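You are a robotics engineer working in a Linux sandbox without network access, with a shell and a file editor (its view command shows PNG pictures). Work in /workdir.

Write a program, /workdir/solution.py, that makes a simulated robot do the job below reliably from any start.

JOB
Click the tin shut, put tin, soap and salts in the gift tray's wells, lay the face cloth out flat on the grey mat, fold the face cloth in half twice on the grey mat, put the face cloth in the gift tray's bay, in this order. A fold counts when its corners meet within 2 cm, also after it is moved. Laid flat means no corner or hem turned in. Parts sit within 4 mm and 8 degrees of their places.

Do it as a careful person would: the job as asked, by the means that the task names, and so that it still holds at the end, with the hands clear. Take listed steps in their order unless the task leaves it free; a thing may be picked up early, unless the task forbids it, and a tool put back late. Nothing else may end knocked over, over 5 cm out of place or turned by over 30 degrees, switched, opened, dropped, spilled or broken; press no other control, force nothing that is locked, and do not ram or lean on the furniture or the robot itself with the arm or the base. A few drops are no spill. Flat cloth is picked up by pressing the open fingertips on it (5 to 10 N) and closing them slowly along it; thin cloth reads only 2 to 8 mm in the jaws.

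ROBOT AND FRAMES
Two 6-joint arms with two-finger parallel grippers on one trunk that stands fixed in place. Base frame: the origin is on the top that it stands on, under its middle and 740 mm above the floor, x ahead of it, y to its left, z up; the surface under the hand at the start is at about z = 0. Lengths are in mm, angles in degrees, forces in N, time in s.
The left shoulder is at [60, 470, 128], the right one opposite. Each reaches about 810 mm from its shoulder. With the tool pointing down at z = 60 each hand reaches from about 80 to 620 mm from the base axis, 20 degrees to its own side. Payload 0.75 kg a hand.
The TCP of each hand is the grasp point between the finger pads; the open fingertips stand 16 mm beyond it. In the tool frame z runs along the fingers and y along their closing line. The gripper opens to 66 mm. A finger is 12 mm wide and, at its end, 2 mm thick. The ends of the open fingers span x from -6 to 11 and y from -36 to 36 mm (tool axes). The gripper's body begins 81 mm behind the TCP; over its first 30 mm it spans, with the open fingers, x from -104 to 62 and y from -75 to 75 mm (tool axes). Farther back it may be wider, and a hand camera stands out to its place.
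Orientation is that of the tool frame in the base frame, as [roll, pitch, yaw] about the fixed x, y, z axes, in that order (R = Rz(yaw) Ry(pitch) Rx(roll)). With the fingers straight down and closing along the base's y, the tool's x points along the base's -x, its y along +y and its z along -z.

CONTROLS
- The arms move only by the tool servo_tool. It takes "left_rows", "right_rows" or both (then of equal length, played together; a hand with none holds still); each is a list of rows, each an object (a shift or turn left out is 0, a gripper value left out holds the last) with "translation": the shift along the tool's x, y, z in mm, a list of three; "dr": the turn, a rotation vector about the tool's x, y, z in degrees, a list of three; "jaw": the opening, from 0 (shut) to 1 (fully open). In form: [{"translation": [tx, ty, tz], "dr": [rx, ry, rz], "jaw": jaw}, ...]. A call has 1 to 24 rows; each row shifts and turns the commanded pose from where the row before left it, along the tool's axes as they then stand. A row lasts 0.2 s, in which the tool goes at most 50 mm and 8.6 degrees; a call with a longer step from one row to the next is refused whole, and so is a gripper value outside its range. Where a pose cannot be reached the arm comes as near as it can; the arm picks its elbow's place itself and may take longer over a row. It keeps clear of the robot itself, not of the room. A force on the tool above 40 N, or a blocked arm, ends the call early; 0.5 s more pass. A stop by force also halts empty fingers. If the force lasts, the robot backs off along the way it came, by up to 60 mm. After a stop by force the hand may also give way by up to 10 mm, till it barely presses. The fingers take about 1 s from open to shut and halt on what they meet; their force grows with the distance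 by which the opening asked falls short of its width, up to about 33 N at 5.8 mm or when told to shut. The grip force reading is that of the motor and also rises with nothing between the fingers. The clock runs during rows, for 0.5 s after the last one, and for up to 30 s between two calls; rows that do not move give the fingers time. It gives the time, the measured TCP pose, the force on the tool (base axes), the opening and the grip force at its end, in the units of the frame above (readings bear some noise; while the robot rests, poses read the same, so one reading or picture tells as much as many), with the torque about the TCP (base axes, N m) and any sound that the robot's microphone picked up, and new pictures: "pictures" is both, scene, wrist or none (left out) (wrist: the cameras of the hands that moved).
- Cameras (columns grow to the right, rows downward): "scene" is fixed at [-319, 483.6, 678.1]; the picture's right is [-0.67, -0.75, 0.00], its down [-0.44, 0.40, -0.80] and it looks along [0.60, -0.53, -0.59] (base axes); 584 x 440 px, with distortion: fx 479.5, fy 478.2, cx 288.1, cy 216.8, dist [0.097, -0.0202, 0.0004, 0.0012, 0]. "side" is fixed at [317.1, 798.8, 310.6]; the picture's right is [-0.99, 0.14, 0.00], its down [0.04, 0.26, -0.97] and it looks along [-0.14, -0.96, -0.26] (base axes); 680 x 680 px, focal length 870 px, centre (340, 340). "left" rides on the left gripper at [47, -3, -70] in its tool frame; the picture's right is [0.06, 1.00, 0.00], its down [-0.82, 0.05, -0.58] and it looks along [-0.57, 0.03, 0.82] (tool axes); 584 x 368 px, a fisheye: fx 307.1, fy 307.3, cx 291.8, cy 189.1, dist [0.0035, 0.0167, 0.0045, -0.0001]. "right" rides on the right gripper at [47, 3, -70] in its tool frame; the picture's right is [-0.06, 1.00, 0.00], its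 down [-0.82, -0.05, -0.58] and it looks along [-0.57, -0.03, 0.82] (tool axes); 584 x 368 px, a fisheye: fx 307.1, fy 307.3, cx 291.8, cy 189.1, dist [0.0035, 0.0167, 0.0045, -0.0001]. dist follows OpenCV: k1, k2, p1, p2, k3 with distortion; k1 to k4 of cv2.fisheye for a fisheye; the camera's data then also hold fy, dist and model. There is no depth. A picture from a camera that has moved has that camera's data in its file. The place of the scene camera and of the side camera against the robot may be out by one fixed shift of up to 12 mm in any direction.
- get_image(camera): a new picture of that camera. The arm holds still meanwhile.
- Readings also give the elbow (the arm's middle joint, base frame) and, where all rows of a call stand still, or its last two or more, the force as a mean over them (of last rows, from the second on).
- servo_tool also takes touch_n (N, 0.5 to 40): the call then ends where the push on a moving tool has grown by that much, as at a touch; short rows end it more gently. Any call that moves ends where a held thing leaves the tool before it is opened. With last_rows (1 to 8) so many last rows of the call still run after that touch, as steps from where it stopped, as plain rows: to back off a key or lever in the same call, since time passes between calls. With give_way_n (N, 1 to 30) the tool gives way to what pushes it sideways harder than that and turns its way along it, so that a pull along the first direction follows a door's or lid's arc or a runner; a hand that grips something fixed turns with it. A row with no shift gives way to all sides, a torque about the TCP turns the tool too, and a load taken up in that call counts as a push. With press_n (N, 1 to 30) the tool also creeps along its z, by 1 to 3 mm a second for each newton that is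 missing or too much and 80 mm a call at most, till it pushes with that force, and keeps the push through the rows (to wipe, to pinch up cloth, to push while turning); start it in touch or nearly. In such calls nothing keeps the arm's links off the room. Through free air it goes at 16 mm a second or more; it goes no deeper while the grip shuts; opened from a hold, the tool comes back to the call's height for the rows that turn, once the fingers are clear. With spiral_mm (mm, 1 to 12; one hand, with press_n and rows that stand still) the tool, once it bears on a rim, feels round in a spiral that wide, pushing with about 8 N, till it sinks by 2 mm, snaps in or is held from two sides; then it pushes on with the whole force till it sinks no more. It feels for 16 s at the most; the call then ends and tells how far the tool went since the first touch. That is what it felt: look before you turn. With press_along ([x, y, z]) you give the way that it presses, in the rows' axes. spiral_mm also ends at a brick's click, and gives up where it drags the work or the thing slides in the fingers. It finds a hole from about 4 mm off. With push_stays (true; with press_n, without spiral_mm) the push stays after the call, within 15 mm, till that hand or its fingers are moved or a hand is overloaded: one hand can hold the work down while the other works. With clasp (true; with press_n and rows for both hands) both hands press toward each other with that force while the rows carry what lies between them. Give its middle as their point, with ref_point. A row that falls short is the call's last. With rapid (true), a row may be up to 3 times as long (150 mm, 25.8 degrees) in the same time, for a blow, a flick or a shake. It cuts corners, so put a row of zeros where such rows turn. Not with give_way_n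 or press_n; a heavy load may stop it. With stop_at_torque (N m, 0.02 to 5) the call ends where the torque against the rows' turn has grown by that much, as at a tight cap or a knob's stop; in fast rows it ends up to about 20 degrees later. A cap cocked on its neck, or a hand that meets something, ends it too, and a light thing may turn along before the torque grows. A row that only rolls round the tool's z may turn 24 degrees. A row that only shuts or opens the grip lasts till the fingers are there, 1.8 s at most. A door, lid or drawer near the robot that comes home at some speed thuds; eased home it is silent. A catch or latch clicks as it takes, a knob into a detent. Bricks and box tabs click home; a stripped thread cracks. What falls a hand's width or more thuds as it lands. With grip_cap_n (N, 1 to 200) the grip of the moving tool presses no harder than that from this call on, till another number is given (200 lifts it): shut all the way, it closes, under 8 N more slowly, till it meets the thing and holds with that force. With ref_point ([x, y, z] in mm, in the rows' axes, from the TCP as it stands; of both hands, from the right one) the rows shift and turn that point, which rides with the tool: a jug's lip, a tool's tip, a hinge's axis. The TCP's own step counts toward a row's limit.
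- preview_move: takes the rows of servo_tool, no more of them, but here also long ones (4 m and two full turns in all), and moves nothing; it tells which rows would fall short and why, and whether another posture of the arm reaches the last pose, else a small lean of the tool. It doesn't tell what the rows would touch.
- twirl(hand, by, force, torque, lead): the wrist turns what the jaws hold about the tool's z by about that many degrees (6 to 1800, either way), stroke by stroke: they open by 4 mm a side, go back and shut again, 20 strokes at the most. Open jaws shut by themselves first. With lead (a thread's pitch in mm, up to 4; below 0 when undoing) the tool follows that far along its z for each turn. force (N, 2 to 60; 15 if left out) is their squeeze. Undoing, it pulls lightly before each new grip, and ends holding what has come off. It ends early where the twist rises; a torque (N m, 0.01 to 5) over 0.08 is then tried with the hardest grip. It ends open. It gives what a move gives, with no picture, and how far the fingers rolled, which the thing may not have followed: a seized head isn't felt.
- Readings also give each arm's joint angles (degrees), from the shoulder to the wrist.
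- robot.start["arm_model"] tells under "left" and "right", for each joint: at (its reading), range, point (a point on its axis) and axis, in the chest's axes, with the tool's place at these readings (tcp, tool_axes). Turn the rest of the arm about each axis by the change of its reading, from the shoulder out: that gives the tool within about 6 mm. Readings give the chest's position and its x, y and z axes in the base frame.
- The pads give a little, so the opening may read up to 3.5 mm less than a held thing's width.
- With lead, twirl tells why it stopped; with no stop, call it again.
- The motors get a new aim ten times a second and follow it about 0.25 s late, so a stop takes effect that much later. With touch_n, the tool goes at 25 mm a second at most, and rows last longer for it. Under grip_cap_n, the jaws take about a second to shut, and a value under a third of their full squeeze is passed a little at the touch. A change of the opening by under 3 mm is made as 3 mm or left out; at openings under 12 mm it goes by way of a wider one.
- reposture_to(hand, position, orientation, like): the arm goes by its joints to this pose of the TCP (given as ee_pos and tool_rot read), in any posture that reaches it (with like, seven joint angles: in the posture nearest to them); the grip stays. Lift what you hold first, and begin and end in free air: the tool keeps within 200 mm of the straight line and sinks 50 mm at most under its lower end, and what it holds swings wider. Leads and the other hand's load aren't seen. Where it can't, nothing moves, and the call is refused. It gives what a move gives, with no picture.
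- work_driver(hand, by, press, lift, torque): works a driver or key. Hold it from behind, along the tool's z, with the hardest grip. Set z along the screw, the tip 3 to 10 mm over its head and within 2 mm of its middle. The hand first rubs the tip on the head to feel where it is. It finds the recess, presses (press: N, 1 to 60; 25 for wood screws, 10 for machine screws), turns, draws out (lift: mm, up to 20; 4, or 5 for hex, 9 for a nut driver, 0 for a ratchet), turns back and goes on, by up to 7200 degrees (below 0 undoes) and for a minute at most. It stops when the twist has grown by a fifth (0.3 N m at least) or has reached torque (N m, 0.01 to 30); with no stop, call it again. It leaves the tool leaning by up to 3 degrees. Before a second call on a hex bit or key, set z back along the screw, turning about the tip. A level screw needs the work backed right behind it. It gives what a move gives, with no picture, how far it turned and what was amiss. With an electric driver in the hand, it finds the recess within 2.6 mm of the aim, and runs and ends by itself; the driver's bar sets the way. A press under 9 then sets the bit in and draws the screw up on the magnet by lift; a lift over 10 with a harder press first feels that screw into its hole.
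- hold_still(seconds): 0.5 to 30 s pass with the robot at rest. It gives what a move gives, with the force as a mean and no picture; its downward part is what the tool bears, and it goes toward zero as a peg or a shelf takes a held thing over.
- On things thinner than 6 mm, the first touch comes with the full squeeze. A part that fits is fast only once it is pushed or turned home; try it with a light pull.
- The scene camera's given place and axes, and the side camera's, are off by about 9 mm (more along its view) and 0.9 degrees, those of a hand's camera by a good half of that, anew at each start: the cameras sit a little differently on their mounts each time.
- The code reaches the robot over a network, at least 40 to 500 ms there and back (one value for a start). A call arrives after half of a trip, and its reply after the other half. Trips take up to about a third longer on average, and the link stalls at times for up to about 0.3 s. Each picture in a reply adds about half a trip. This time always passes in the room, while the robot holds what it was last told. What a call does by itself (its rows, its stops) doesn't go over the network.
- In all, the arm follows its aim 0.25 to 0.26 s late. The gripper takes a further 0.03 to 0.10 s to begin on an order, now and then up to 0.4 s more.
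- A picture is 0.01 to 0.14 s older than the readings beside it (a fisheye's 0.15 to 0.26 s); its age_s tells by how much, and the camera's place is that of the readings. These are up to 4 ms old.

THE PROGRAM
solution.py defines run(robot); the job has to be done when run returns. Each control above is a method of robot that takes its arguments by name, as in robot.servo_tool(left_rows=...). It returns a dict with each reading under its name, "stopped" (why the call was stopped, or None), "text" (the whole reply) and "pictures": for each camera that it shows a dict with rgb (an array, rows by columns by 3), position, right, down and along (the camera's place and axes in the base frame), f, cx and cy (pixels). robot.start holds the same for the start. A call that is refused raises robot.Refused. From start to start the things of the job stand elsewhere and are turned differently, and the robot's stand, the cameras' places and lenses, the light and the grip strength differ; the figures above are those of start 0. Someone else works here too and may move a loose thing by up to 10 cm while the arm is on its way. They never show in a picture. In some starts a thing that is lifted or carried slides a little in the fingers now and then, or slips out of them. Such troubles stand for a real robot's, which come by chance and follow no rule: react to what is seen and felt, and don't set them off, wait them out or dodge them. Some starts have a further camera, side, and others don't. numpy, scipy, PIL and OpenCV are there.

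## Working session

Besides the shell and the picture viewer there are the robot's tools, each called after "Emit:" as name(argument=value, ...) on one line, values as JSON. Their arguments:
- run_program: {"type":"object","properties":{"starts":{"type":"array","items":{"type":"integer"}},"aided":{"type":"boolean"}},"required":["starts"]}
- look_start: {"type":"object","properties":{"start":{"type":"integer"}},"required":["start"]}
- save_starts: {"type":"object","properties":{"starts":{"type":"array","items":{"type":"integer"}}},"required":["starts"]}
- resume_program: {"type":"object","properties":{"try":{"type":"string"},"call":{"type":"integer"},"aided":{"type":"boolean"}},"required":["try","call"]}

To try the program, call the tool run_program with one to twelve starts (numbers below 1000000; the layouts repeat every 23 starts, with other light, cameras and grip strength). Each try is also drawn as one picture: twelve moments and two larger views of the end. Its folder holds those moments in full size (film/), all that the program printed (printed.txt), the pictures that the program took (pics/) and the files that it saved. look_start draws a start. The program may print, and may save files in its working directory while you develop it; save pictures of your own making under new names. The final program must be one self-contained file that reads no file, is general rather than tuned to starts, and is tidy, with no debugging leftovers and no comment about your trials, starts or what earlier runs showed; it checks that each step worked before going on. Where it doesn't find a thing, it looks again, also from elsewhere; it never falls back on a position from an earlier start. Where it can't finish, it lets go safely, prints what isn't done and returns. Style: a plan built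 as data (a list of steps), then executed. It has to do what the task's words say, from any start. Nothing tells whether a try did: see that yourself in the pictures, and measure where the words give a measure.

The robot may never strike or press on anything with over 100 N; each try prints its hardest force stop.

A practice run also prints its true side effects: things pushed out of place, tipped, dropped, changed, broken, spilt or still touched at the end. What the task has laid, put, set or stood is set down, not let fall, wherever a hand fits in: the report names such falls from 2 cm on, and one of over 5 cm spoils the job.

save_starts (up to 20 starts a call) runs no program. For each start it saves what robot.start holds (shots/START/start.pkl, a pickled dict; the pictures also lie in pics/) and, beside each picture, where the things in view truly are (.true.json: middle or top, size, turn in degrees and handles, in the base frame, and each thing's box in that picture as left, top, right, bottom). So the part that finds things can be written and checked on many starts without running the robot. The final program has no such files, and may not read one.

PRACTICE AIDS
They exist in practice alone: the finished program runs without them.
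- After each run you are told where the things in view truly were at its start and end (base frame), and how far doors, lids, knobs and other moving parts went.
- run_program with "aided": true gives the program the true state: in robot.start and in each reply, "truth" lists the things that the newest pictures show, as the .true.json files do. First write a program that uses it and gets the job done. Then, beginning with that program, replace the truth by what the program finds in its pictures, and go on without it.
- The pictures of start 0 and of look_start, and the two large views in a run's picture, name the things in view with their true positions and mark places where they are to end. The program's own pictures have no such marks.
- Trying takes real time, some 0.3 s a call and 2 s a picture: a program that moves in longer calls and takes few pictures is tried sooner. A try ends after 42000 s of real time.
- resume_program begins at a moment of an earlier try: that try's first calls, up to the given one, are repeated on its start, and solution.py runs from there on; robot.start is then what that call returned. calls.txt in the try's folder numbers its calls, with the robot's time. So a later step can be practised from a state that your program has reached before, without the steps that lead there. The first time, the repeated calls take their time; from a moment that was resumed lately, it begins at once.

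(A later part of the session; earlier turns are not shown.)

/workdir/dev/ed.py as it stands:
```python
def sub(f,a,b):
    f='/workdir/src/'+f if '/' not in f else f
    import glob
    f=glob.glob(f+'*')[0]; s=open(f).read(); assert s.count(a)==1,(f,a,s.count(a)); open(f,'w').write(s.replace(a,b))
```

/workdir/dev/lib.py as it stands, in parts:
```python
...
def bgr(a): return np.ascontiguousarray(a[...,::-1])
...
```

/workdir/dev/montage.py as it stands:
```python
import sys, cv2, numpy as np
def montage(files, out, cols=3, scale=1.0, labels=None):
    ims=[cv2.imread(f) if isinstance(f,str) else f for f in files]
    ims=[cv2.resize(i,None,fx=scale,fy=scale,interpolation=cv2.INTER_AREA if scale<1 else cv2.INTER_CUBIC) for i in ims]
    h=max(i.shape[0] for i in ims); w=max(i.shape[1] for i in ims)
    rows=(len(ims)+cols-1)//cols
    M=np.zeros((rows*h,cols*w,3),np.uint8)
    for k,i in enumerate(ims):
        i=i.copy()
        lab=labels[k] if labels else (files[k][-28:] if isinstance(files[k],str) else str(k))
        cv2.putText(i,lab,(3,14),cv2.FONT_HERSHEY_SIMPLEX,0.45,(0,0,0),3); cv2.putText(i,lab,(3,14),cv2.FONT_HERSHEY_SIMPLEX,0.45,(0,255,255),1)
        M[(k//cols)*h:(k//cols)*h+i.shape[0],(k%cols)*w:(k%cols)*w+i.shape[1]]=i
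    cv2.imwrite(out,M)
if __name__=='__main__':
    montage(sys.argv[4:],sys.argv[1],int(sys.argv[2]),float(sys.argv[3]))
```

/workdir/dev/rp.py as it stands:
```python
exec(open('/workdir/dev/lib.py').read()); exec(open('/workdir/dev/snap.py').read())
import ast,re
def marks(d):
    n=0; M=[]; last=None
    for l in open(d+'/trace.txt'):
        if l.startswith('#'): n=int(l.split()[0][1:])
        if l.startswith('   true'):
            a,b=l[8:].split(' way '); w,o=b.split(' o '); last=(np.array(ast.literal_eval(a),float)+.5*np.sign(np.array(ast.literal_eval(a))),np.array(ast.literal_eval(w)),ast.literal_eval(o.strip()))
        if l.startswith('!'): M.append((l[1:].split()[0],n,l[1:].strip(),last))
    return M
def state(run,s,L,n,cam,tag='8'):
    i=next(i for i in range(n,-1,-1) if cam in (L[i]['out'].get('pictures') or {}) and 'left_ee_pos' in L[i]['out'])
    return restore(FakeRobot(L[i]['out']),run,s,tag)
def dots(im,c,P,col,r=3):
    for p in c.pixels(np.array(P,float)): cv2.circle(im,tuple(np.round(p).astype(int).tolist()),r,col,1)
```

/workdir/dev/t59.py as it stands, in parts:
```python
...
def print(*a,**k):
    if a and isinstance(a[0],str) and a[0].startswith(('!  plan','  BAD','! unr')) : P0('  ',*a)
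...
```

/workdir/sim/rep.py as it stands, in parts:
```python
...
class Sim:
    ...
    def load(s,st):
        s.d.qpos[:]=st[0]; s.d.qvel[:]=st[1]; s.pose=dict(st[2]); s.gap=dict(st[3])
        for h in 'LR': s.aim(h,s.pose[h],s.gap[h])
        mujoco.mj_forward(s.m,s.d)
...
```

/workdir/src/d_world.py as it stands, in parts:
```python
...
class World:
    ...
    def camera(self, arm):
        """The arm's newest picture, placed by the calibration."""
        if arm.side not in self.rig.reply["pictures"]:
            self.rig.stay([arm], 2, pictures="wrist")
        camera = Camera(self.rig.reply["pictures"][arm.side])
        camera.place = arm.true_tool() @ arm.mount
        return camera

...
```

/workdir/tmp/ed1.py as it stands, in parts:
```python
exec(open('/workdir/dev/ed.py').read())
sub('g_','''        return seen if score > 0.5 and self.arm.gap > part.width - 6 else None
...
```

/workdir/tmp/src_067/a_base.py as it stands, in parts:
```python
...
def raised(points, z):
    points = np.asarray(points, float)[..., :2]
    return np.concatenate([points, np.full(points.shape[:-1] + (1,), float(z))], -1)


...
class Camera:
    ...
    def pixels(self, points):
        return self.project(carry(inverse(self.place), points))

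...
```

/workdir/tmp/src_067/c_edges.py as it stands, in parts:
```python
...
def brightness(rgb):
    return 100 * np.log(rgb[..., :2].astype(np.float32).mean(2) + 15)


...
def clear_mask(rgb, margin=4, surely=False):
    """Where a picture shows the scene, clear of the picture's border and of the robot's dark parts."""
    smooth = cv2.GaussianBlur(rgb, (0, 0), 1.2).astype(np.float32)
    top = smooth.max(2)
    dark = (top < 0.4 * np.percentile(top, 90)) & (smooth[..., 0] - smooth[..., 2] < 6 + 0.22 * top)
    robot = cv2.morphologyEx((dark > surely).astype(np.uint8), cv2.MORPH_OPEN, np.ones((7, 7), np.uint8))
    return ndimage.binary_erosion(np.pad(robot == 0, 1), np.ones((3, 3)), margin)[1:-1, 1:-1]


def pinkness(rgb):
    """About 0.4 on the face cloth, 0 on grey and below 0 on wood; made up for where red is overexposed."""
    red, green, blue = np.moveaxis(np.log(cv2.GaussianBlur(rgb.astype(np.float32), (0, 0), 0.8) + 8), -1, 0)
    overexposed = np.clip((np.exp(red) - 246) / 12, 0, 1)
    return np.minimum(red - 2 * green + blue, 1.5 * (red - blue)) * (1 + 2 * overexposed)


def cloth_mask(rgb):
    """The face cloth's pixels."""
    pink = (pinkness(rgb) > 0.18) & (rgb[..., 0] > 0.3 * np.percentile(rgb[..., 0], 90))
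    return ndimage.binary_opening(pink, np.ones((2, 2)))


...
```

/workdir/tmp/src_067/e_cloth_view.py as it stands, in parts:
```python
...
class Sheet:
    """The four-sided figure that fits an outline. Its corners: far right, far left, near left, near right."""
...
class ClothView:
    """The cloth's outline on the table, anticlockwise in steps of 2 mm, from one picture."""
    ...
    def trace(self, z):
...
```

```bash
cd /workdir; cat src/e_cloth_view.py; cat dev/t30.py; grep "^!" runs/068_start238/trace.txt | cut -c1-150 | sed -n 4,30p
```

```text
# ---------------------------------------------------------------- the cloth in pictures

CLOTH_SIDE, CLOTH_HEIGHT, LAYER = 280.0, 3.0, 6.0


def fit_line(points):
    """A point on the best line, its direction (first point to last) and the points' scatter."""
    middle = points.mean(0)
    _, spread, axes = np.linalg.svd(points - middle, full_matrices=False)
    return middle, axes[0] * np.sign(axes[0] @ (points[-1] - points[0])), spread[1] / math.sqrt(len(points))


def meeting(point_a, way_a, point_b, way_b):
    return point_a + way_a * ((point_b - point_a) @ across(way_b)) / (way_a @ across(way_b) + 1e-9)


class Corner:
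    """A corner of the cloth's outline; `flaw` is small for a true corner that lies flat."""

    def __init__(self, point, inward, angle, flaw):
        self.point, self.inward, self.angle, self.flaw = point, inward, angle, flaw

    def inside(self, depth):
        return self.point + depth * heading(self.inward)


def outside_polygon(points, polygon):
    """How far each point lies outside a polygon; below 0 inside it."""
    polygon = np.asarray(polygon, np.float32)
    return np.array([-cv2.pointPolygonTest(polygon, (float(x), float(y)), True) for x, y in points])


class Sheet:
    """The four-sided figure that fits an outline. Its corners: far right, far left, near left, near right."""

    def __init__(self, outline):
        corners = cv2.boxPoints(cv2.minAreaRect(outline.astype(np.float32))).astype(float)
        corners = np.array(sorted(corners, key=lambda corner: (bearing(corner - corners.mean(0)) + 90) % 360))
        for reach in (16, 6, 4):
            lines = [self.edge(outline, a, b, reach) for a, b in zip(corners, np.roll(corners, -1, 0))]
            corners = np.array([meeting(*lines[k - 1], *lines[k]) for k in range(4)])
        self.corners, self.middle = corners, corners.mean(0)
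        self.sides = norm(np.roll(corners, -1, 0) - corners)
        self.ahead = unit(corners[0] + corners[1] - corners[2] - corners[3])
        self.size = np.array([self.sides[1::2].mean(), self.sides[::2].mean()])
        self.misfit = max(np.abs(outside_polygon(outline, corners)).max(), outside_polygon(corners, outline).max() - 2)

    @staticmethod
    def edge(outline, start, end, reach):
        way = unit(end - start)
        share = (outline - start) @ way / norm(end - start)
        near = (np.abs((outline - start) @ across(way)) < reach) & (np.abs(share - 0.5) < 0.44)
        return fit_line(outline[near][np.argsort(share[near])])[:2] if near.sum() > 12 else (start, way)

    def corner(self, index):
        return Corner(self.corners[index], bearing(self.middle - self.corners[index]), 90.0, 0.0)


class ClothView:
    """The cloth's outline on the table, anticlockwise in steps of 2 mm, from one picture."""

    STEP = 2.0

    def __init__(self, camera, z=CLOTH_HEIGHT, surely=False):
        self.camera, self.clear = camera, clear_mask(camera.rgb, 3, surely)
        self.outline, self.open = np.zeros((0, 2)), np.zeros(0, bool)
        pink, glare = cloth_mask(camera.rgb), camera.rgb.min(2) > 232
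        labels, _ = ndimage.label(pink | glare)
        patches = []
        for label in np.flatnonzero(np.bincount(labels[pink], minlength=1) > 300):
            pixels = np.argwhere(pink & (labels == label))[:, ::-1]
            middle = camera.on_plane(pixels.mean(0), z)
            if -120 < middle[0] < 620 and abs(middle[1]) < 750:
                patches.append((labels == label) & hull_mask(pixels, pink.shape))
        self.mask = ndimage.binary_fill_holes(max(patches, key=np.sum)) if patches else None
        if patches:
            self.trace(z)

    def trace(self, z):
        fine = cv2.resize(cv2.GaussianBlur(self.mask.astype(np.float32), (0, 0), 0.6), None, fx=3, fy=3)
        contours, _ = cv2.findContours((fine > 0.5).astype(np.uint8), cv2.RETR_EXTERNAL, cv2.CHAIN_APPROX_NONE)
        pixels = ndimage.gaussian_filter1d((max(contours, key=len)[:, 0] - 1) / 3, 2, axis=0, mode="wrap")
        points = self.camera.on_plane(pixels, z)[:, :2]
        free = sample(self.clear.astype(np.uint8), pixels, 0) > 0
        if cv2.contourArea(points.astype(np.float32), True) < 0:
            points, free = points[::-1], free[::-1]
        along = np.r_[0, np.cumsum(np.minimum(norm(np.diff(points, axis=0)), 10))]
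        marks = np.arange(0, along[-1], self.STEP)
        self.outline = np.stack([np.interp(marks, along, values) for values in points.T], -1)
        self.open = np.interp(marks, along, free) > 0.99

    @property
    def whole(self):
        return len(self.open) > 0 and self.open.mean() > 0.99

    @property
    def area(self):
        return cv2.contourArea(self.outline.astype(np.float32)) if len(self.outline) else 0.0

    @property
    def middle(self):
        moments = cv2.moments(self.outline.astype(np.float32))
        return np.array([moments["m10"], moments["m01"]]) / moments["m00"]

    def front(self, way, depth):
        """The point `depth` inside the outline, straight that way from its middle."""
        ray = self.middle + np.outer(np.arange(0, 260, 2.0), way)
        return ray[max(np.flatnonzero(outside_polygon(ray, self.outline) < -depth), default=0)]

    def corner_near(self, corner, legs, reach=45.0):
        """The corner expected near that point, whose two edges run about along `legs`; None if it does not show."""
        if not len(self.outline):
            return None
        normals = across(unit(np.roll(self.outline, -2, 0) - np.roll(self.outline, 2, 0)))
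        ways = unit(legs)
        edges = [self.outline[self.open & (normals @ other > 0.85)] for other in ways[::-1]]
        shifts = np.arange(-reach, reach + 1, 3.0)
        best = (0.0, None)
        for angle in range(-16, 17, 2):
            axes = ways @ turn([0, 0, angle])[:2, :2].T
            votes = []
            for edge, order, length in zip(edges, (1, -1), norm(legs)):
                along, off = ((edge - corner) @ np.linalg.inv(axes[::order])).T
                within = np.abs(along - shifts[:, None] - length / 2) < length / 2
                votes.append(within @ np.exp(-((off[:, None] - shifts) / 3) ** 2))
            score = votes[0] * votes[1].T
            if score.max() > best[0]:
                best = (score.max(), corner + shifts[list(np.unravel_index(score.argmax(), score.shape))] @ axes, axes)
        if best[0] < 40:
            return None
        _, corner, axes = best
        lines = []
        for edge, way, length in zip(edges, axes, norm(legs)):
            along = (edge - corner) @ way
            near = (np.abs((edge - corner) @ across(way)) < 4) & (along > 0) & (along < length)
            points = edge[near][np.argsort(along[near])]
            lines.append(fit_line(points)[:2] if np.ptp(along[near]) > 35 else (points.mean(0), way))
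        return meeting(*lines[0], *lines[1])

    def full_square(self):
        """The corners of the square that the cloth would cover if it lay open."""
        best = (-1.0, None)
        for angle in range(90):
            axes = np.array([heading(angle), heading(angle + 90)])
            local = self.outline @ axes.T
            ends = np.array([np.percentile(local, 2, 0) + CLOTH_SIDE / 2, np.percentile(local, 98, 0) - CLOTH_SIDE / 2])
            for x, y in np.ndindex(2, 2):
                centre = np.array([ends[x, 0], ends[y, 1]])
                score = np.exp(-(outside_box(local, centre, (CLOTH_SIDE, CLOTH_SIDE)) / 4) ** 2).sum()
                if score > best[0]:
                    best = (score, box_corners(centre, (CLOTH_SIDE, CLOTH_SIDE)) @ axes)
        return best[1]

    def corners(self, leg=34):
        """The outline's sharp corners, the best first."""
        count, far, near = len(self.outline), round(leg / self.STEP), 3
        if count < 4 * far:
            return []
        before, after = (unit(np.roll(self.outline, shift, 0) - self.outline) for shift in (7, -7))
        bend = np.where((across(after) * before).sum(1) > 0, (before * after).sum(1), -1)
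        found = []
        for index in np.flatnonzero((bend > -0.62) & (bend == ndimage.maximum_filter1d(bend, 13, mode="wrap"))):
            legs = [(index + way * np.arange(near, far + 1)) % count for way in (-1, 1)]
            if not self.open[(index + np.arange(-10, 11)) % count].all():
                continue
            legs = [leg[np.logical_and.accumulate(self.open[leg])] for leg in legs]
            (point_a, way_a, scatter_a), (point_b, way_b, scatter_b) = (fit_line(self.outline[leg]) for leg in legs)
            point = meeting(point_a, way_a, point_b, way_b)
            angle = math.degrees(math.acos(np.clip(way_a @ way_b, -1, 1)))
            flaw = abs(angle - 90) / 10 + scatter_a + scatter_b + norm(self.outline - point).min() / 2
            found.append(Corner(point, bearing(way_a + way_b), angle, flaw))
        return sorted(found, key=lambda corner: corner.flaw)
exec(open('/workdir/dev/lib.py').read())
# wrist pictures (apex, down) of fold 1
ims=[];labs=[]
for rs in sys.argv[1].split(','):
    run,s=rs.split(':'); d='/workdir/runs/%03d_start%s'%(int(run),s); L=load(d); n=0; marks=[]
    for l in open(d+'/trace.txt'):
        if l.startswith('#'): n=int(l.split()[0][1:])
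        if l.startswith('!'): marks.append((l[1:].split()[0],n))
    for cam in sys.argv[3].split(','):
      for tag in sys.argv[2].split(','):
        name,_,k=tag.partition(':'); n=[n for t,n in marks if t==name][int(k or 0)]
        i=next(i for i in range(n,-1,-1) if cam in (L[i]['out'].get('pictures') or {})); im=bgr(L[i]['out']['pictures'][cam]['rgb'])
        g=(im/255.)**0.8*255; ims.append(g[20:368,92:492].astype(np.uint8)); labs.append('%s #%d %s %s'%(rs,i,tag,cam[0]))
montage(ims,'/workdir/tmp/m1.png',int(sys.argv[4]),float(sys.argv[5]),labs)
!  sits the salts 0.93 [1.3 1.6 2.4] -0.0
!  tray off [ -0.9 158.8] 41.3
!  tray off [ 0.1 -3.2] 41.6
! step lay 224
!  sheet 0.71 [264. 285. 281. 182.] 28.8 True <0.73 [120 271 273 275]>
!  sheet 0.97 [275. 276. 275. 276.] 4.2 True <1.00 [274 275 276 276]>
!  place [-16.  -7.] 1 -6
!  plan 34 [(8, 45, 8), (8, 45, 8)] 4,-276,3 -270,-272,4 -272,3,3 4,0,6
!  corner [0.3 4.4]
!  corner [-2.2  3.7]
!  took [4.1, 7.3] [array([-6., -3.,  3.]), array([-6.,  3.,  3.])] -18,-277,3 -260,-265,6 -256,-6,8 -19,1,6
!  taut [array([388.3, -22.9,   9.4]), array([ 389.3, -248.3,   11. ])] 1,-277,3 -241,-267,15 -238,-3,15 0,1,6
!  corner [-0.4  2.4]
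!  corner [0.2 0.1]
!  apex ['41.7', '45.1'] 1,-279,3 -152,-269,105 -154,-5,102 -1,-1,6
!  down [array([ 3., -1.,  1.]), array([1., 1., 1.])] 1,-279,3 -58,-267,35 -63,-5,34 -1,-1,6
!  open 1,-279,3 -12,-263,47 -22,-9,49 -1,-1,6
!  done 1,-278,3 5,-271,13 -9,2,14 -1,-1,6 <0.52 [ 13 273  12 277]>
!  strip [281. 132. 279. 137.] 66.9
! could not fold the face cloth in half: the first fold's corners do not meet
!  strip [281. 139. 270. 139.] 19.9
!  plan 23 [(0, 45, 12)] -272,1,3 -265,-3,13 8,7,14 5,-1,6
!  corner [-0.7  1.7]
!  took [7.7] [array([0., 3., 5.])] -279,22,3 -270,4,13 -14,1,14 -18,-7,6
!  taut [array([ 199.6, -285.7,   18. ])] -256,23,23 -247,3,30 7,-2,14 4,-10,6
!  corner [-2.8  5.7]
!  apex ['42.9'] -173,31,115 -162,9,120 -1,1,14 -4,-7,6
```

```bash
cd /workdir; python3 dev/t30.py 68:238 strip:0,strip:1 right 2 1.3; cp tmp/m1.png tmp/ma.png; python3 dev/t30.py 68:244 sheet:2,sheet:8 right 2 1.3; python3 -c "
import cv2,numpy as np
a,b=cv2.imread('tmp/ma.png'),cv2.imread('tmp/m1.png'); cv2.imwrite('tmp/m1.png',np.vstack([a,b]))"; grep -B6 "^!  strip" runs/068_start238/trace.txt | grep -v "^#" | cut -c1-100 | head -12;  grep -B12 "^!  sheet" runs/068_start244/trace.txt | grep  "view\|sheet" | cut -c1-100 | head -12
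```

```text
   cloth [[154, -283, 3], [150, -276, 13], [159, -3, 14], [151, -6, 6]] 0.52 19.0
!  done 1,-278,3 5,-271,13 -9,2,14 -1,-1,6 <0.52 [ 13 273  12 277]>
   view [ 221.6 -185.7] area 0.31 open 1.00
!  strip [281. 132. 279. 137.] 66.9
--
   view [ 221.7 -144.7] area 0.48 open 1.00
!  strip [281. 139. 270. 139.] 19.9
   view [ 350.  -176.5] area 0.61 open 0.96
   view [ 347.6 -180.9] area 0.64 open 1.00
!  sheet 0.64 [283. 289. 229. 170.] 55.0 True <0.66 [117 265 275 227]>
   view [ 211.3 -149.4] area 0.98 open 1.00
!  sheet 0.98 [273. 279. 282. 279.] 24.2 True <1.00 [275 271 274 274]>
   view [ 195.3 -112.7] area 0.99 open 1.00
!  sheet 0.99 [282. 281. 280. 276.] 20.8 True <1.00 [274 275 277 274]>
   view [ 200.3 -115.5] area 0.99 open 0.99
!  sheet 0.99 [281. 281. 280. 274.] 18.6 True <1.00 [274 274 278 275]>
   view [ 202.8 -102.6] area 1.00 open 1.00
!  sheet 1.00 [282. 283. 282. 277.] 19.8 True <1.00 [271 275 278 276]>
   view [205.9 -99.8] area 1.00 open 1.00
```

View /workdir/tmp/m1.png

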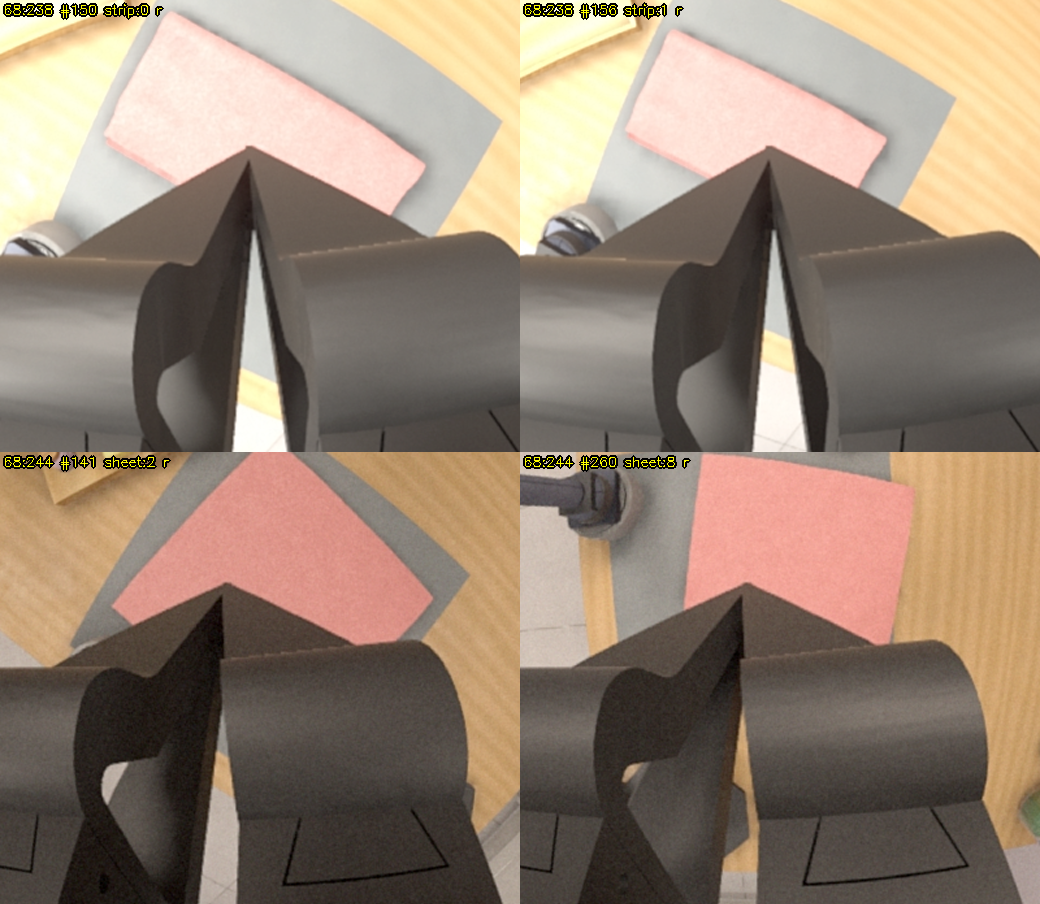

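```bash
cd /workdir; cat > dev/t69.py <<'E'
exec(open('/workdir/dev/rp.py').read())
ims=[];labs=[]
for spec in sys.argv[1:]:
    run,s,tag,k=spec.split(':'); d='/workdir/runs/%03d_start%s'%(int(run),s); L=load(d); M=marks(d)
    n=[m[1] for m in M if m[0]==tag][int(k)]
    cam='left' if tag=='bay' else 'right'
    I=[i for i in range(n,-1,-1) if cam in (L[i]['out'].get('pictures') or {}) and 'left_ee_pos' in L[i]['out']][:2]
    F=state(int(run),int(s),L,n,cam,'6'); arm=getattr(F,cam); shut=F.world.camera(arm); op=np.asarray(L[I[1]]['out']['pictures'][cam]['rgb'])
    darker = cv2.GaussianBlur(brightness(op) - brightness(shut.rgb), (0, 0), 1.5) > 30
    hidden = ndimage.binary_dilation(ndimage.binary_opening(darker, iterations=2), iterations=4)
    shut.rgb = np.where(hidden[..., None], op, shut.rgb); v=ClothView(shut,9 if tag=='strip' else 3); sh=Sheet(v.outline); print(spec,sh.misfit,v.area/280**2,v.open.mean())
    im=bgr(shut.rgb).copy(); P=shut.pixels(raised(v.outline,9 if tag=='strip' else 3))
    for p,o in zip(P,v.open): cv2.circle(im,tuple(np.round(p).astype(int).tolist()),0,(255,0,0) if o else (0,255,0),1)
    ims+=[im[:300,110:480],cv2.applyColorMap(np.clip(pinkness(shut.rgb)*400+60,0,255).astype(np.uint8),cv2.COLORMAP_JET)[:300,110:480]]; labs+=[spec,'']
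    print(shut.rgb[60:160:20,200:330:25].tolist()) if tag=='strip' else 0
montage(ims,'/workdir/tmp/m1.png',2,1.5,labs)
E
python3 dev/t69.py 68:238:strip:0 68:244:sheet:2
```

```text
68:238:strip:0 66.92255859920155 0.3078895836110274 1.0
[[[198, 194, 187], [254, 222, 208], [253, 234, 221], [252, 200, 187], [196, 194, 187], [201, 202, 196]], [[255, 237, 224], [255, 237, 224], [253, 229, 215], [255, 228, 215], [253, 221, 206], [160, 157, 151]], [[254, 232, 217], [255, 236, 222], [255, 231, 217], [255, 227, 212], [253, 223, 210], [253, 219, 206]], [[252, 227, 214], [255, 233, 220], [253, 228, 214], [254, 231, 217], [253, 221, 209], [254, 218, 206]], [[255, 209, 196], [255, 227, 213], [251, 223, 209], [255, 221, 207], [255, 219, 206], [255, 222, 208]]]
68:244:sheet:2 20.833861692870208 0.9923176190815536 1.0
```

View /workdir/tmp/m1.png

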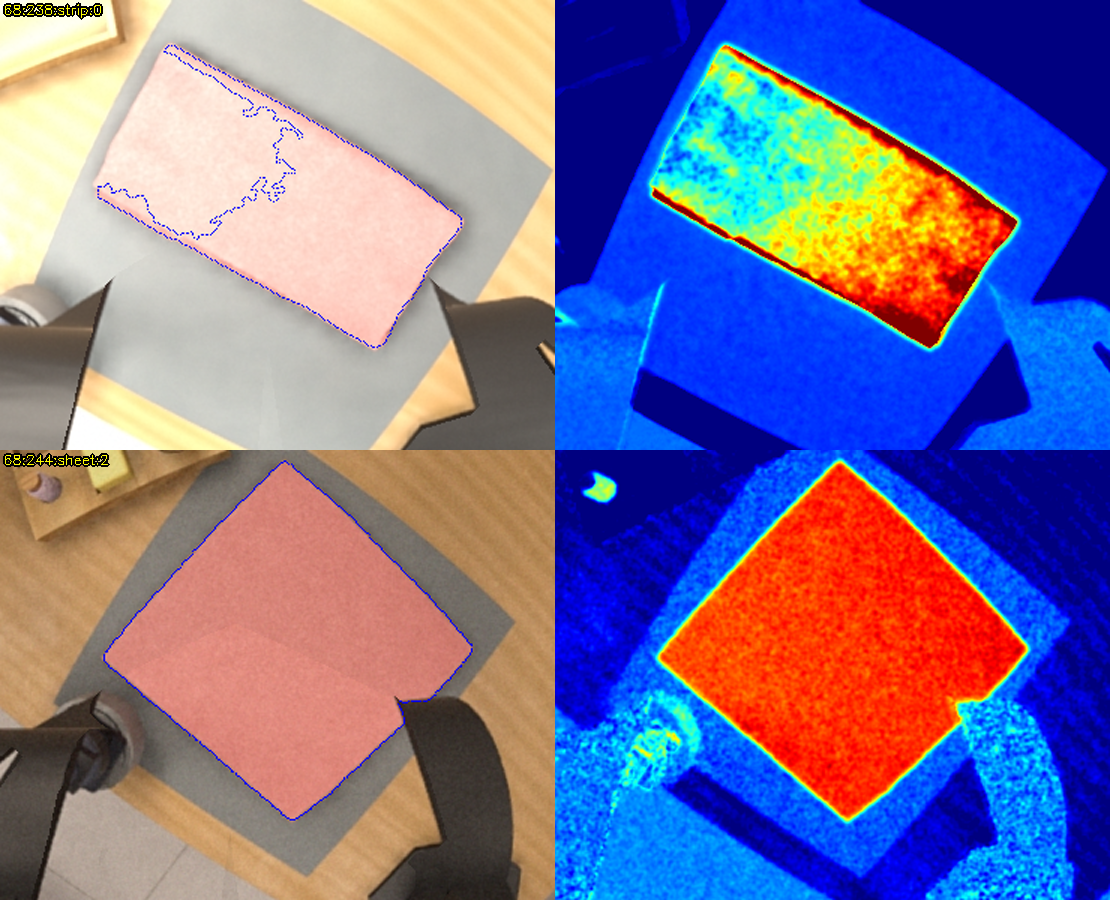

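```bash
cd /workdir; cat > dev/t70.py <<'E'
import cv2,glob,numpy as np
np.set_printoptions(suppress=True,linewidth=200,precision=2)
out=[]
for d in sorted(glob.glob('/workdir/runs/06[1578]_*')):
    for cam in ('left','right'):
        fs=sorted(glob.glob(d+'/pics/*_%s.png'%cam))[1:]; v=[]
        for f in fs[::max(1,len(fs)//6)]:
            rgb=cv2.imread(f)[...,::-1]; s=cv2.GaussianBlur(rgb,(0,0),1.2).astype(np.float32); top=s.max(2); dark=top<0.4*np.percentile(top,90)
            w=(s[...,0]-s[...,2]-6)/(top+1e-6); band=dark.copy(); band[:170]=False
            if band.sum()>500: v.append([np.median(w[band]),np.percentile(w[band],98)])
        v=np.array(v); out.append((v[:,0].max(),v[:,1].max(),d[-12:],cam))
out.sort(reverse=True)
for o in out[:14]+out[-3:]: print('%.2f %.2f %s %s'%o)
E
python3 dev/t70.py; python3 - <<'E'
import cv2,glob
fs=sorted(glob.glob('/workdir/runs/068_start244/pics/*_right.png')); print(len(fs))
im=cv2.imread(fs[14])[...,::-1]; s=cv2.GaussianBlur(im,(0,0),1.2); print(fs[14]); print(s[172:200:6,385:425:8].tolist())
E
```

```text
0.29 0.58 061_start124 left
0.27 0.52 065_start167 left
0.24 0.65 067_start209 left
0.23 0.58 067_start207 left
0.23 0.58 068_start231 left
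0.22 0.61 068_start236 left
0.22 0.59 068_start248 left
0.22 0.40 068_start218 left
0.21 0.38 067_start218 left
0.21 0.40 067_start219 left
0.21 0.55 061_start125 left
0.21 0.52 061_start120 left
0.20 0.54 061_start116 left
0.19 0.63 061_start117 left
-0.13 0.21 061_start126 right
-0.14 0.13 065_start166 right
-0.21 0.08 065_start163 right
71
/workdir/runs/068_start244/pics/165_right.png
[[[55, 42, 36], [31, 27, 24], [46, 36, 33], [51, 39, 34], [53, 41, 36]], [[54, 42, 36], [36, 31, 27], [35, 31, 28], [49, 38, 32], [49, 40, 34]], [[55, 43, 38], [45, 37, 34], [36, 33, 29], [37, 32, 30], [49, 39, 33]], [[53, 40, 34], [51, 41, 37], [38, 34, 30], [38, 34, 31], [39, 33, 29]], [[69, 51, 38], [50, 40, 35], [43, 38, 34], [42, 37, 34], [38, 34, 30]]]
```

```bash
cd /workdir; cat dev/lib.py | head -40; cat > dev/t71.py <<'E'
exec(open('/workdir/dev/rp.py').read())
import glob,pickle
# all glances: (run,start,call) -> area, open, misfit ; compare with the saved table
out={}
for d in sorted(glob.glob('/workdir/runs/06[5678]_*')):
    run,s=int(d.split('/')[-1][:3]),int(d.split('start')[1])
    if not os.path.exists(d+'/snap_6.pkl'): continue
    L=None; n=0; N=[]
    for l in open(d+'/trace.txt'):
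        if l.startswith('#'): n=int(l.split()[0][1:]); cam='left' if "'left'" in l else 'right'
        if l.startswith('   view'): N.append((n,cam))
    L=load(d)
    for n,cam in N:
        F=state(run,s,L,n,cam,'6'); shut=F.world.camera(getattr(F,cam)); op=np.asarray(L[n-1]['out']['pictures'][cam]['rgb'])
        darker = cv2.GaussianBlur(brightness(op) - brightness(shut.rgb), (0, 0), 1.5) > 30
        hidden = ndimage.binary_dilation(ndimage.binary_opening(darker, iterations=2), iterations=4)
        shut.rgb = np.where(hidden[..., None], op, shut.rgb); v=ClothView(shut,6)
        out[run,s,n]=(v.area/280**2,v.open.mean(),Sheet(v.outline).misfit)
if sys.argv[1]=='save': pickle.dump(out,open('/workdir/tmp/t71.pkl','wb')); print(len(out))
else:
    old=pickle.load(open('/workdir/tmp/t71.pkl','rb'))
    for k in old:
        a,b=np.array(old[k]),np.array(out[k])
        if (np.abs(a-b)>[0.008,0.008,2]).any(): print(k,a.round(2).tolist(),b.round(2).tolist())
E
sed -i 's/^import glob,pickle/import glob,pickle,os/' dev/t71.py; time python3 dev/t71.py save
```

```text
import os
if os.path.exists('/workdir/tmp/m1.png'): os.remove('/workdir/tmp/m1.png')
import sys,glob,pickle,json; sys.path.insert(0,'/workdir/dev')
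for _f in sorted(glob.glob('/workdir/src/[a-y]_*.py')): exec(compile(open(_f).read(),_f,'exec'))
from montage import montage
np.set_printoptions(suppress=True,linewidth=200,precision=2)
def rundir(n): return glob.glob('/workdir/runs/%03d_*'%n)[0] if isinstance(n,int) else n
def load(n):
    L=[]
    with open(rundir(n)+'/log.pkl','rb') as f:
        while True:
            try: L.append(pickle.load(f))
            except EOFError: break
    return L[0] if isinstance(L[0],list) else L
def truth(reply,name): return next((t for t in reply.get('truth',[]) if t['name']==name),None)
def bgr(a): return np.ascontiguousarray(a[...,::-1])
class FakeRobot:
    def __init__(s,start): s.start=start
def read_cal(path):
    return eval([l for l in open(path+'/trace.txt') if l.startswith('CAL')][-1][4:])
def cam_of(L,k,side,cal):
    arm=Arm(side,L[0]['out']); o,m=cal[side[0].upper()]; arm.offsets=np.array(o); arm.mount=np.array(m); arm.update(L[k]['out'])
    c=Camera(L[k]['out']['pictures'][side]); c.place=arm.true_tool()@arm.mount; return c
def draw_view(v,im=None):
    c=v.camera; im=bgr(c.rgb).copy() if im is None else im
    for p,o in zip(c.pixels(raised(v.outline,3)),v.open): 
        x,y=np.round(p).astype(int)
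        if 0<=y<im.shape[0] and 0<=x<im.shape[1]: im[y,x]=(0,255,0) if o else (0,0,255)
    for k in v.corners():
        a,b=np.round(c.pixels(raised([k.point,k.inside(30)],3))).astype(int); cv2.line(im,tuple(a),tuple(b),(255,0,0),1); cv2.putText(im,'%.1f'%k.flaw,tuple(a),0,.45,(255,255,255),1)
    return im
450
real	0m23.332s
user	0m21.033s
sys	0m2.873s
```

```bash
cd /workdir; python3 - <<'E'
exec(open('/workdir/dev/ed.py').read())
sub('c_','< 6 + 0.22 * top)','< 6 + 0.3 * top)')
sub('e_','''        pink, glare = cloth_mask(camera.rgb), camera.rgb.min(2) > 232
''','''        red, green, blue = np.moveaxis(cv2.GaussianBlur(camera.rgb, (0, 0), 0.8).astype(int), -1, 0)
        pink, glare = cloth_mask(camera.rgb), (red > 240) & (blue > 185) & (green - blue < 24)
''')
E
python3 dev/t71.py cmp
```

```text
(65, 164, 93) [0.78, 0.92, 45.91] [0.78, 0.91, 45.91]
(65, 164, 135) [0.52, 0.99, 14.29] [0.52, 0.96, 14.29]
(65, 180, 117) [0.7, 0.9, 51.06] [0.7, 0.89, 51.06]
(65, 180, 173) [0.51, 0.94, 24.28] [0.51, 0.93, 24.28]
(66, 185, 108) [1.0, 0.91, 3.76] [1.0, 0.89, 3.76]
(66, 185, 114) [1.0, 0.87, 3.73] [1.0, 0.84, 3.73]
(66, 192, 107) [0.7, 0.99, 32.22] [0.7, 0.97, 32.22]
(66, 197, 92) [0.73, 0.9, 48.09] [0.73, 0.88, 48.09]
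(66, 197, 119) [0.98, 1.0, 7.53] [0.98, 0.99, 7.53]
(66, 197, 143) [0.51, 0.97, 20.83] [0.51, 0.94, 20.83]
(67, 208, 98) [0.64, 1.0, 27.84] [0.64, 0.99, 27.84]
(67, 208, 142) [0.51, 0.98, 8.23] [0.51, 0.96, 8.23]
(67, 212, 110) [0.65, 0.95, 41.44] [0.65, 0.94, 41.44]
(67, 212, 204) [0.28, 1.0, 7.09] [0.28, 0.99, 7.09]
(67, 214, 135) [0.52, 0.94, 17.3] [0.52, 0.93, 17.3]
(68, 218, 97) [0.67, 0.93, 32.18] [0.67, 0.91, 32.18]
(68, 218, 111) [0.99, 0.96, 14.08] [0.99, 0.94, 14.08]
(68, 218, 139) [0.52, 0.97, 15.27] [0.52, 0.95, 15.27]
(68, 232, 99) [0.55, 0.99, 88.56] [0.55, 0.97, 88.56]
(68, 236, 109) [0.97, 0.91, 7.43] [0.97, 0.89, 7.43]
(68, 236, 169) [0.52, 0.94, 10.0] [0.52, 0.93, 10.0]
(68, 236, 172) [0.52, 0.93, 10.31] [0.52, 0.91, 10.31]
(68, 238, 150) [0.31, 1.0, 67.67] [0.49, 1.0, 3.3]
(68, 238, 156) [0.49, 1.0, 20.17] [0.5, 1.0, 4.67]
(68, 244, 108) [0.6, 0.97, 53.78] [0.6, 0.88, 53.78]
(68, 244, 123) [0.97, 1.0, 24.29] [0.97, 0.95, 24.29]
(68, 244, 133) [0.97, 1.0, 3.81] [0.97, 0.99, 3.81]
(68, 244, 141) [0.98, 1.0, 20.55] [0.98, 0.95, 20.55]
(68, 244, 159) [0.98, 0.99, 18.71] [0.98, 0.95, 18.71]
(68, 244, 169) [0.97, 1.0, 6.04] [0.97, 0.98, 6.04]
(68, 244, 177) [0.99, 1.0, 19.61] [0.99, 0.94, 19.61]
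(68, 244, 187) [0.98, 1.0, 6.34] [0.98, 0.99, 6.34]
(68, 244, 195) [0.99, 1.0, 19.39] [0.99, 0.95, 19.39]
(68, 244, 213) [0.97, 1.0, 23.01] [0.97, 0.93, 23.01]
(68, 244, 222) [0.98, 1.0, 7.01] [0.98, 0.98, 7.01]
(68, 244, 231) [0.99, 1.0, 16.9] [0.99, 0.96, 16.9]
(68, 244, 249) [0.97, 1.0, 20.4] [0.97, 0.97, 20.4]
(68, 244, 255) [0.99, 1.0, 16.13] [0.99, 0.97, 16.13]
(68, 244, 257) [0.62, 0.81, 119.66] [0.62, 0.64, 119.66]
(68, 244, 260) [0.99, 0.99, 4.21] [0.99, 0.98, 4.21]
(68, 244, 269) [1.0, 1.0, 4.83] [1.0, 0.98, 4.83]
(68, 244, 280) [0.99, 0.99, 5.69] [0.99, 0.97, 5.69]
(68, 244, 283) [1.0, 0.98, 10.76] [1.0, 0.95, 10.76]
(68, 244, 286) [0.98, 0.97, 20.05] [0.98, 0.93, 20.05]
(68, 244, 289) [1.0, 1.0, 3.56] [1.0, 0.98, 3.56]
(68, 244, 314) [0.51, 0.96, 39.17] [0.51, 0.89, 39.17]
(68, 248, 97) [0.7, 0.95, 33.14] [0.7, 0.94, 33.14]
```

```bash
cd /workdir; cat dev/t63.py; cat dev/t64.py | head -40; cat dev/t65.py | head -40
```

```text
# fold 2 noise budget
exec(open('/workdir/dev/rp.py').read())
nums=lambda s:[float(x) for x in re.findall(r'-?\d+\.?\d*',s.replace('np.float64',''))]
X=[]
for run in sys.argv[1:]:
  for d in sorted(glob.glob('/workdir/runs/%03d_*'%int(run)),key=lambda d:int(d.split('start')[1])):
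    M=marks(d); I=[k for k,m in enumerate(M) if m[0]=='plan']; s=int(d.split('start')[1])
    if len(I)<2: continue
    S={}; CN=[]
    for m in M[I[1]:]:
        S.setdefault(m[0],m)
        if m[0]=='corner': CN.append(m)
    if 'wiped' not in S or S['plan'][3] is None: continue
    C,w,o=S['plan'][3]; A=np.array([w,-across(w)]).T; T=lambda t:np.c_[S[t][3][0][:,:2]@A,S[t][3][0][:,2]]
    P=T('plan')
    if not(P[0,0]<P[2,0]-100 and P[1,0]<P[3,0]-100): continue
    L=load(d)
    def tip(t):
        n=S[t][1]
        i=next(i for i in range(n,-1,-1) if 'right_ee_pos' in L[i]['out'])
        F=restore(FakeRobot(L[i]['out']),int(run),s,'8'); p=F.right.pose(); return np.r_[p[:2]@A,p[2]],F.right.gap
    K,Tt,Ap,D,W=T('took'),T('taut'),T('apex'),T('down'),T('wiped')
    (tk,g),(tt,_),(ta,_),(td,_)=tip('took'),tip('taut'),tip('apex'),tip('down')
    lie=D[2:].mean(0); mov=W[:2].mean(0); seen=np.array(S['apex'][3][2])@A
    X.append([int(run),s,g,*(tk-P[0])[:2],*(tk-P[1])[:2],*(K[2:].mean(0)-P[2:].mean(0))[:2],(Tt[2:].mean(0)-tt)[0],(lie-Tt[2:].mean(0))[0],*(seen-Ap[2:,:2].mean(0)),*(td-lie),*(mov-td)[:2],*(W[2:].mean(0)-lie)[:2],*(mov-W[2:].mean(0))[:2],*(W[0]-W[1])[:2],
       *(Ap[0]-ta),*(Ap[1]-ta),*(D[0]-td),*(D[1]-td),norm(Ap[0]-ta),norm(Ap[1]-ta),norm(D[0]-td),norm(D[1]-td)])
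X=np.array(X); N='run start gap d0 i0 d1 i1 dragA dragC body lieMv seeA seeC tipA tipC tipZ flap ins lmA lmC p t split dac a0x a0y a0z a1x a1y a1z d0x d0y d0z d1x d1y d1z ra0 ra1 rd0 rd1'.split()
for lo,hi in ((2,24),(24,99)):
    print(' '.join('%5s'%n for n in N[:2]+N[lo:hi]))
    for r in X: print(' '.join('%5.0f'%x for x in np.r_[r[:2],r[lo:hi]]))
    print(' '*12+' '.join('%5.1f'%x for x in X.mean(0)[lo:hi]));print(' '*12+' '.join('%5.1f'%x for x in X.std(0)[lo:hi]))
np.save('/workdir/tmp/f4.npy',X); open('/workdir/tmp/f4.txt','w').write(' '.join(N))
import numpy as np,itertools
np.set_printoptions(suppress=True,linewidth=200,precision=2)
X=np.load('/workdir/tmp/f4.npy'); N=open('/workdir/tmp/f4.txt').read().split(); c=lambda n:X[:,N.index(n)]
def fit(y,names,keep=None):
    keep=np.ones(len(X),bool) if keep is None else keep
    A=np.c_[np.ones(len(X)),np.array([c(n)-c(n).mean() for n in names]).T][keep]; y=y[keep]; b=np.linalg.lstsq(A,y,rcond=None)[0]; H=np.diag(A@np.linalg.pinv(A)); r=(y-A@b)/(1-H)
    return r.std(),b
def best(y,pool,k,base=(),keep=None):
    R=sorted(((*fit(y,list(base)+list(s),keep),s) for s in itertools.combinations(pool,k)),key=lambda r:r[0])
    for r in R[:4]: print('  %.2f'%r[0],list(base)+list(r[2]),r[1])
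print('p',c('p').std(),fit(c('p'),['tipA']),fit(c('p'),['tipA','body']),fit(c('p'),['tipA','body','gap']))
pool='gap d0 i0 d1 i1 dragA dragC body lieMv tipC tipZ a0x a0y a0z a1x a1y a1z d0x d0y d0z d1x d1y d1z ra0 ra1 rd0 rd1'.split()
for k in (1,2,3): best(c('p'),pool,k,['tipA'])
print('t',c('t').std())
for k in (1,2,3): best(c('t'),pool,k,['tipC'])
print('split',c('split').std())
for k in (1,2,3): best(c('split'),pool,k)
exec(open('/workdir/dev/t64.py').read().split("print('p'")[0])
def add(n,v):
    global X
    X=np.c_[X,v]; N.append(n)
add('im',(c('i0')+c('i1'))/2); add('tc',c('tipC')-c('im')); add('dm',(c('d0')+c('d1'))/2); add('tph',c('ins')+c('im'))
add('u',(c('p')+c('t'))/2); add('v',(c('p')-c('t'))/2); add('new',(c('run')>=65)*1.); add('fl',c('dm')-c('dragA'))
keep=c('tph')<8; print(keep.sum())
pool='gap d0 i0 d1 i1 im dm fl dragA dragC body lieMv tipA tc tipZ new'.split()
for y in 'u v p t'.split():
    print(y,c(y)[keep].mean().round(1),c(y)[keep].std().round(1))
    for k in (1,2,3,4): 
        R=sorted(((*fit(c(y),list(s),keep),s) for s in itertools.combinations(pool,k)),key=lambda r:r[0])
        for r in R[:2]: print('  %.2f'%r[0],r[2],r[1])
for n in ('tipA','tc','body','fl'): print(n,c(n)[keep].mean().round(1),c(n)[keep].std().round(1))
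```

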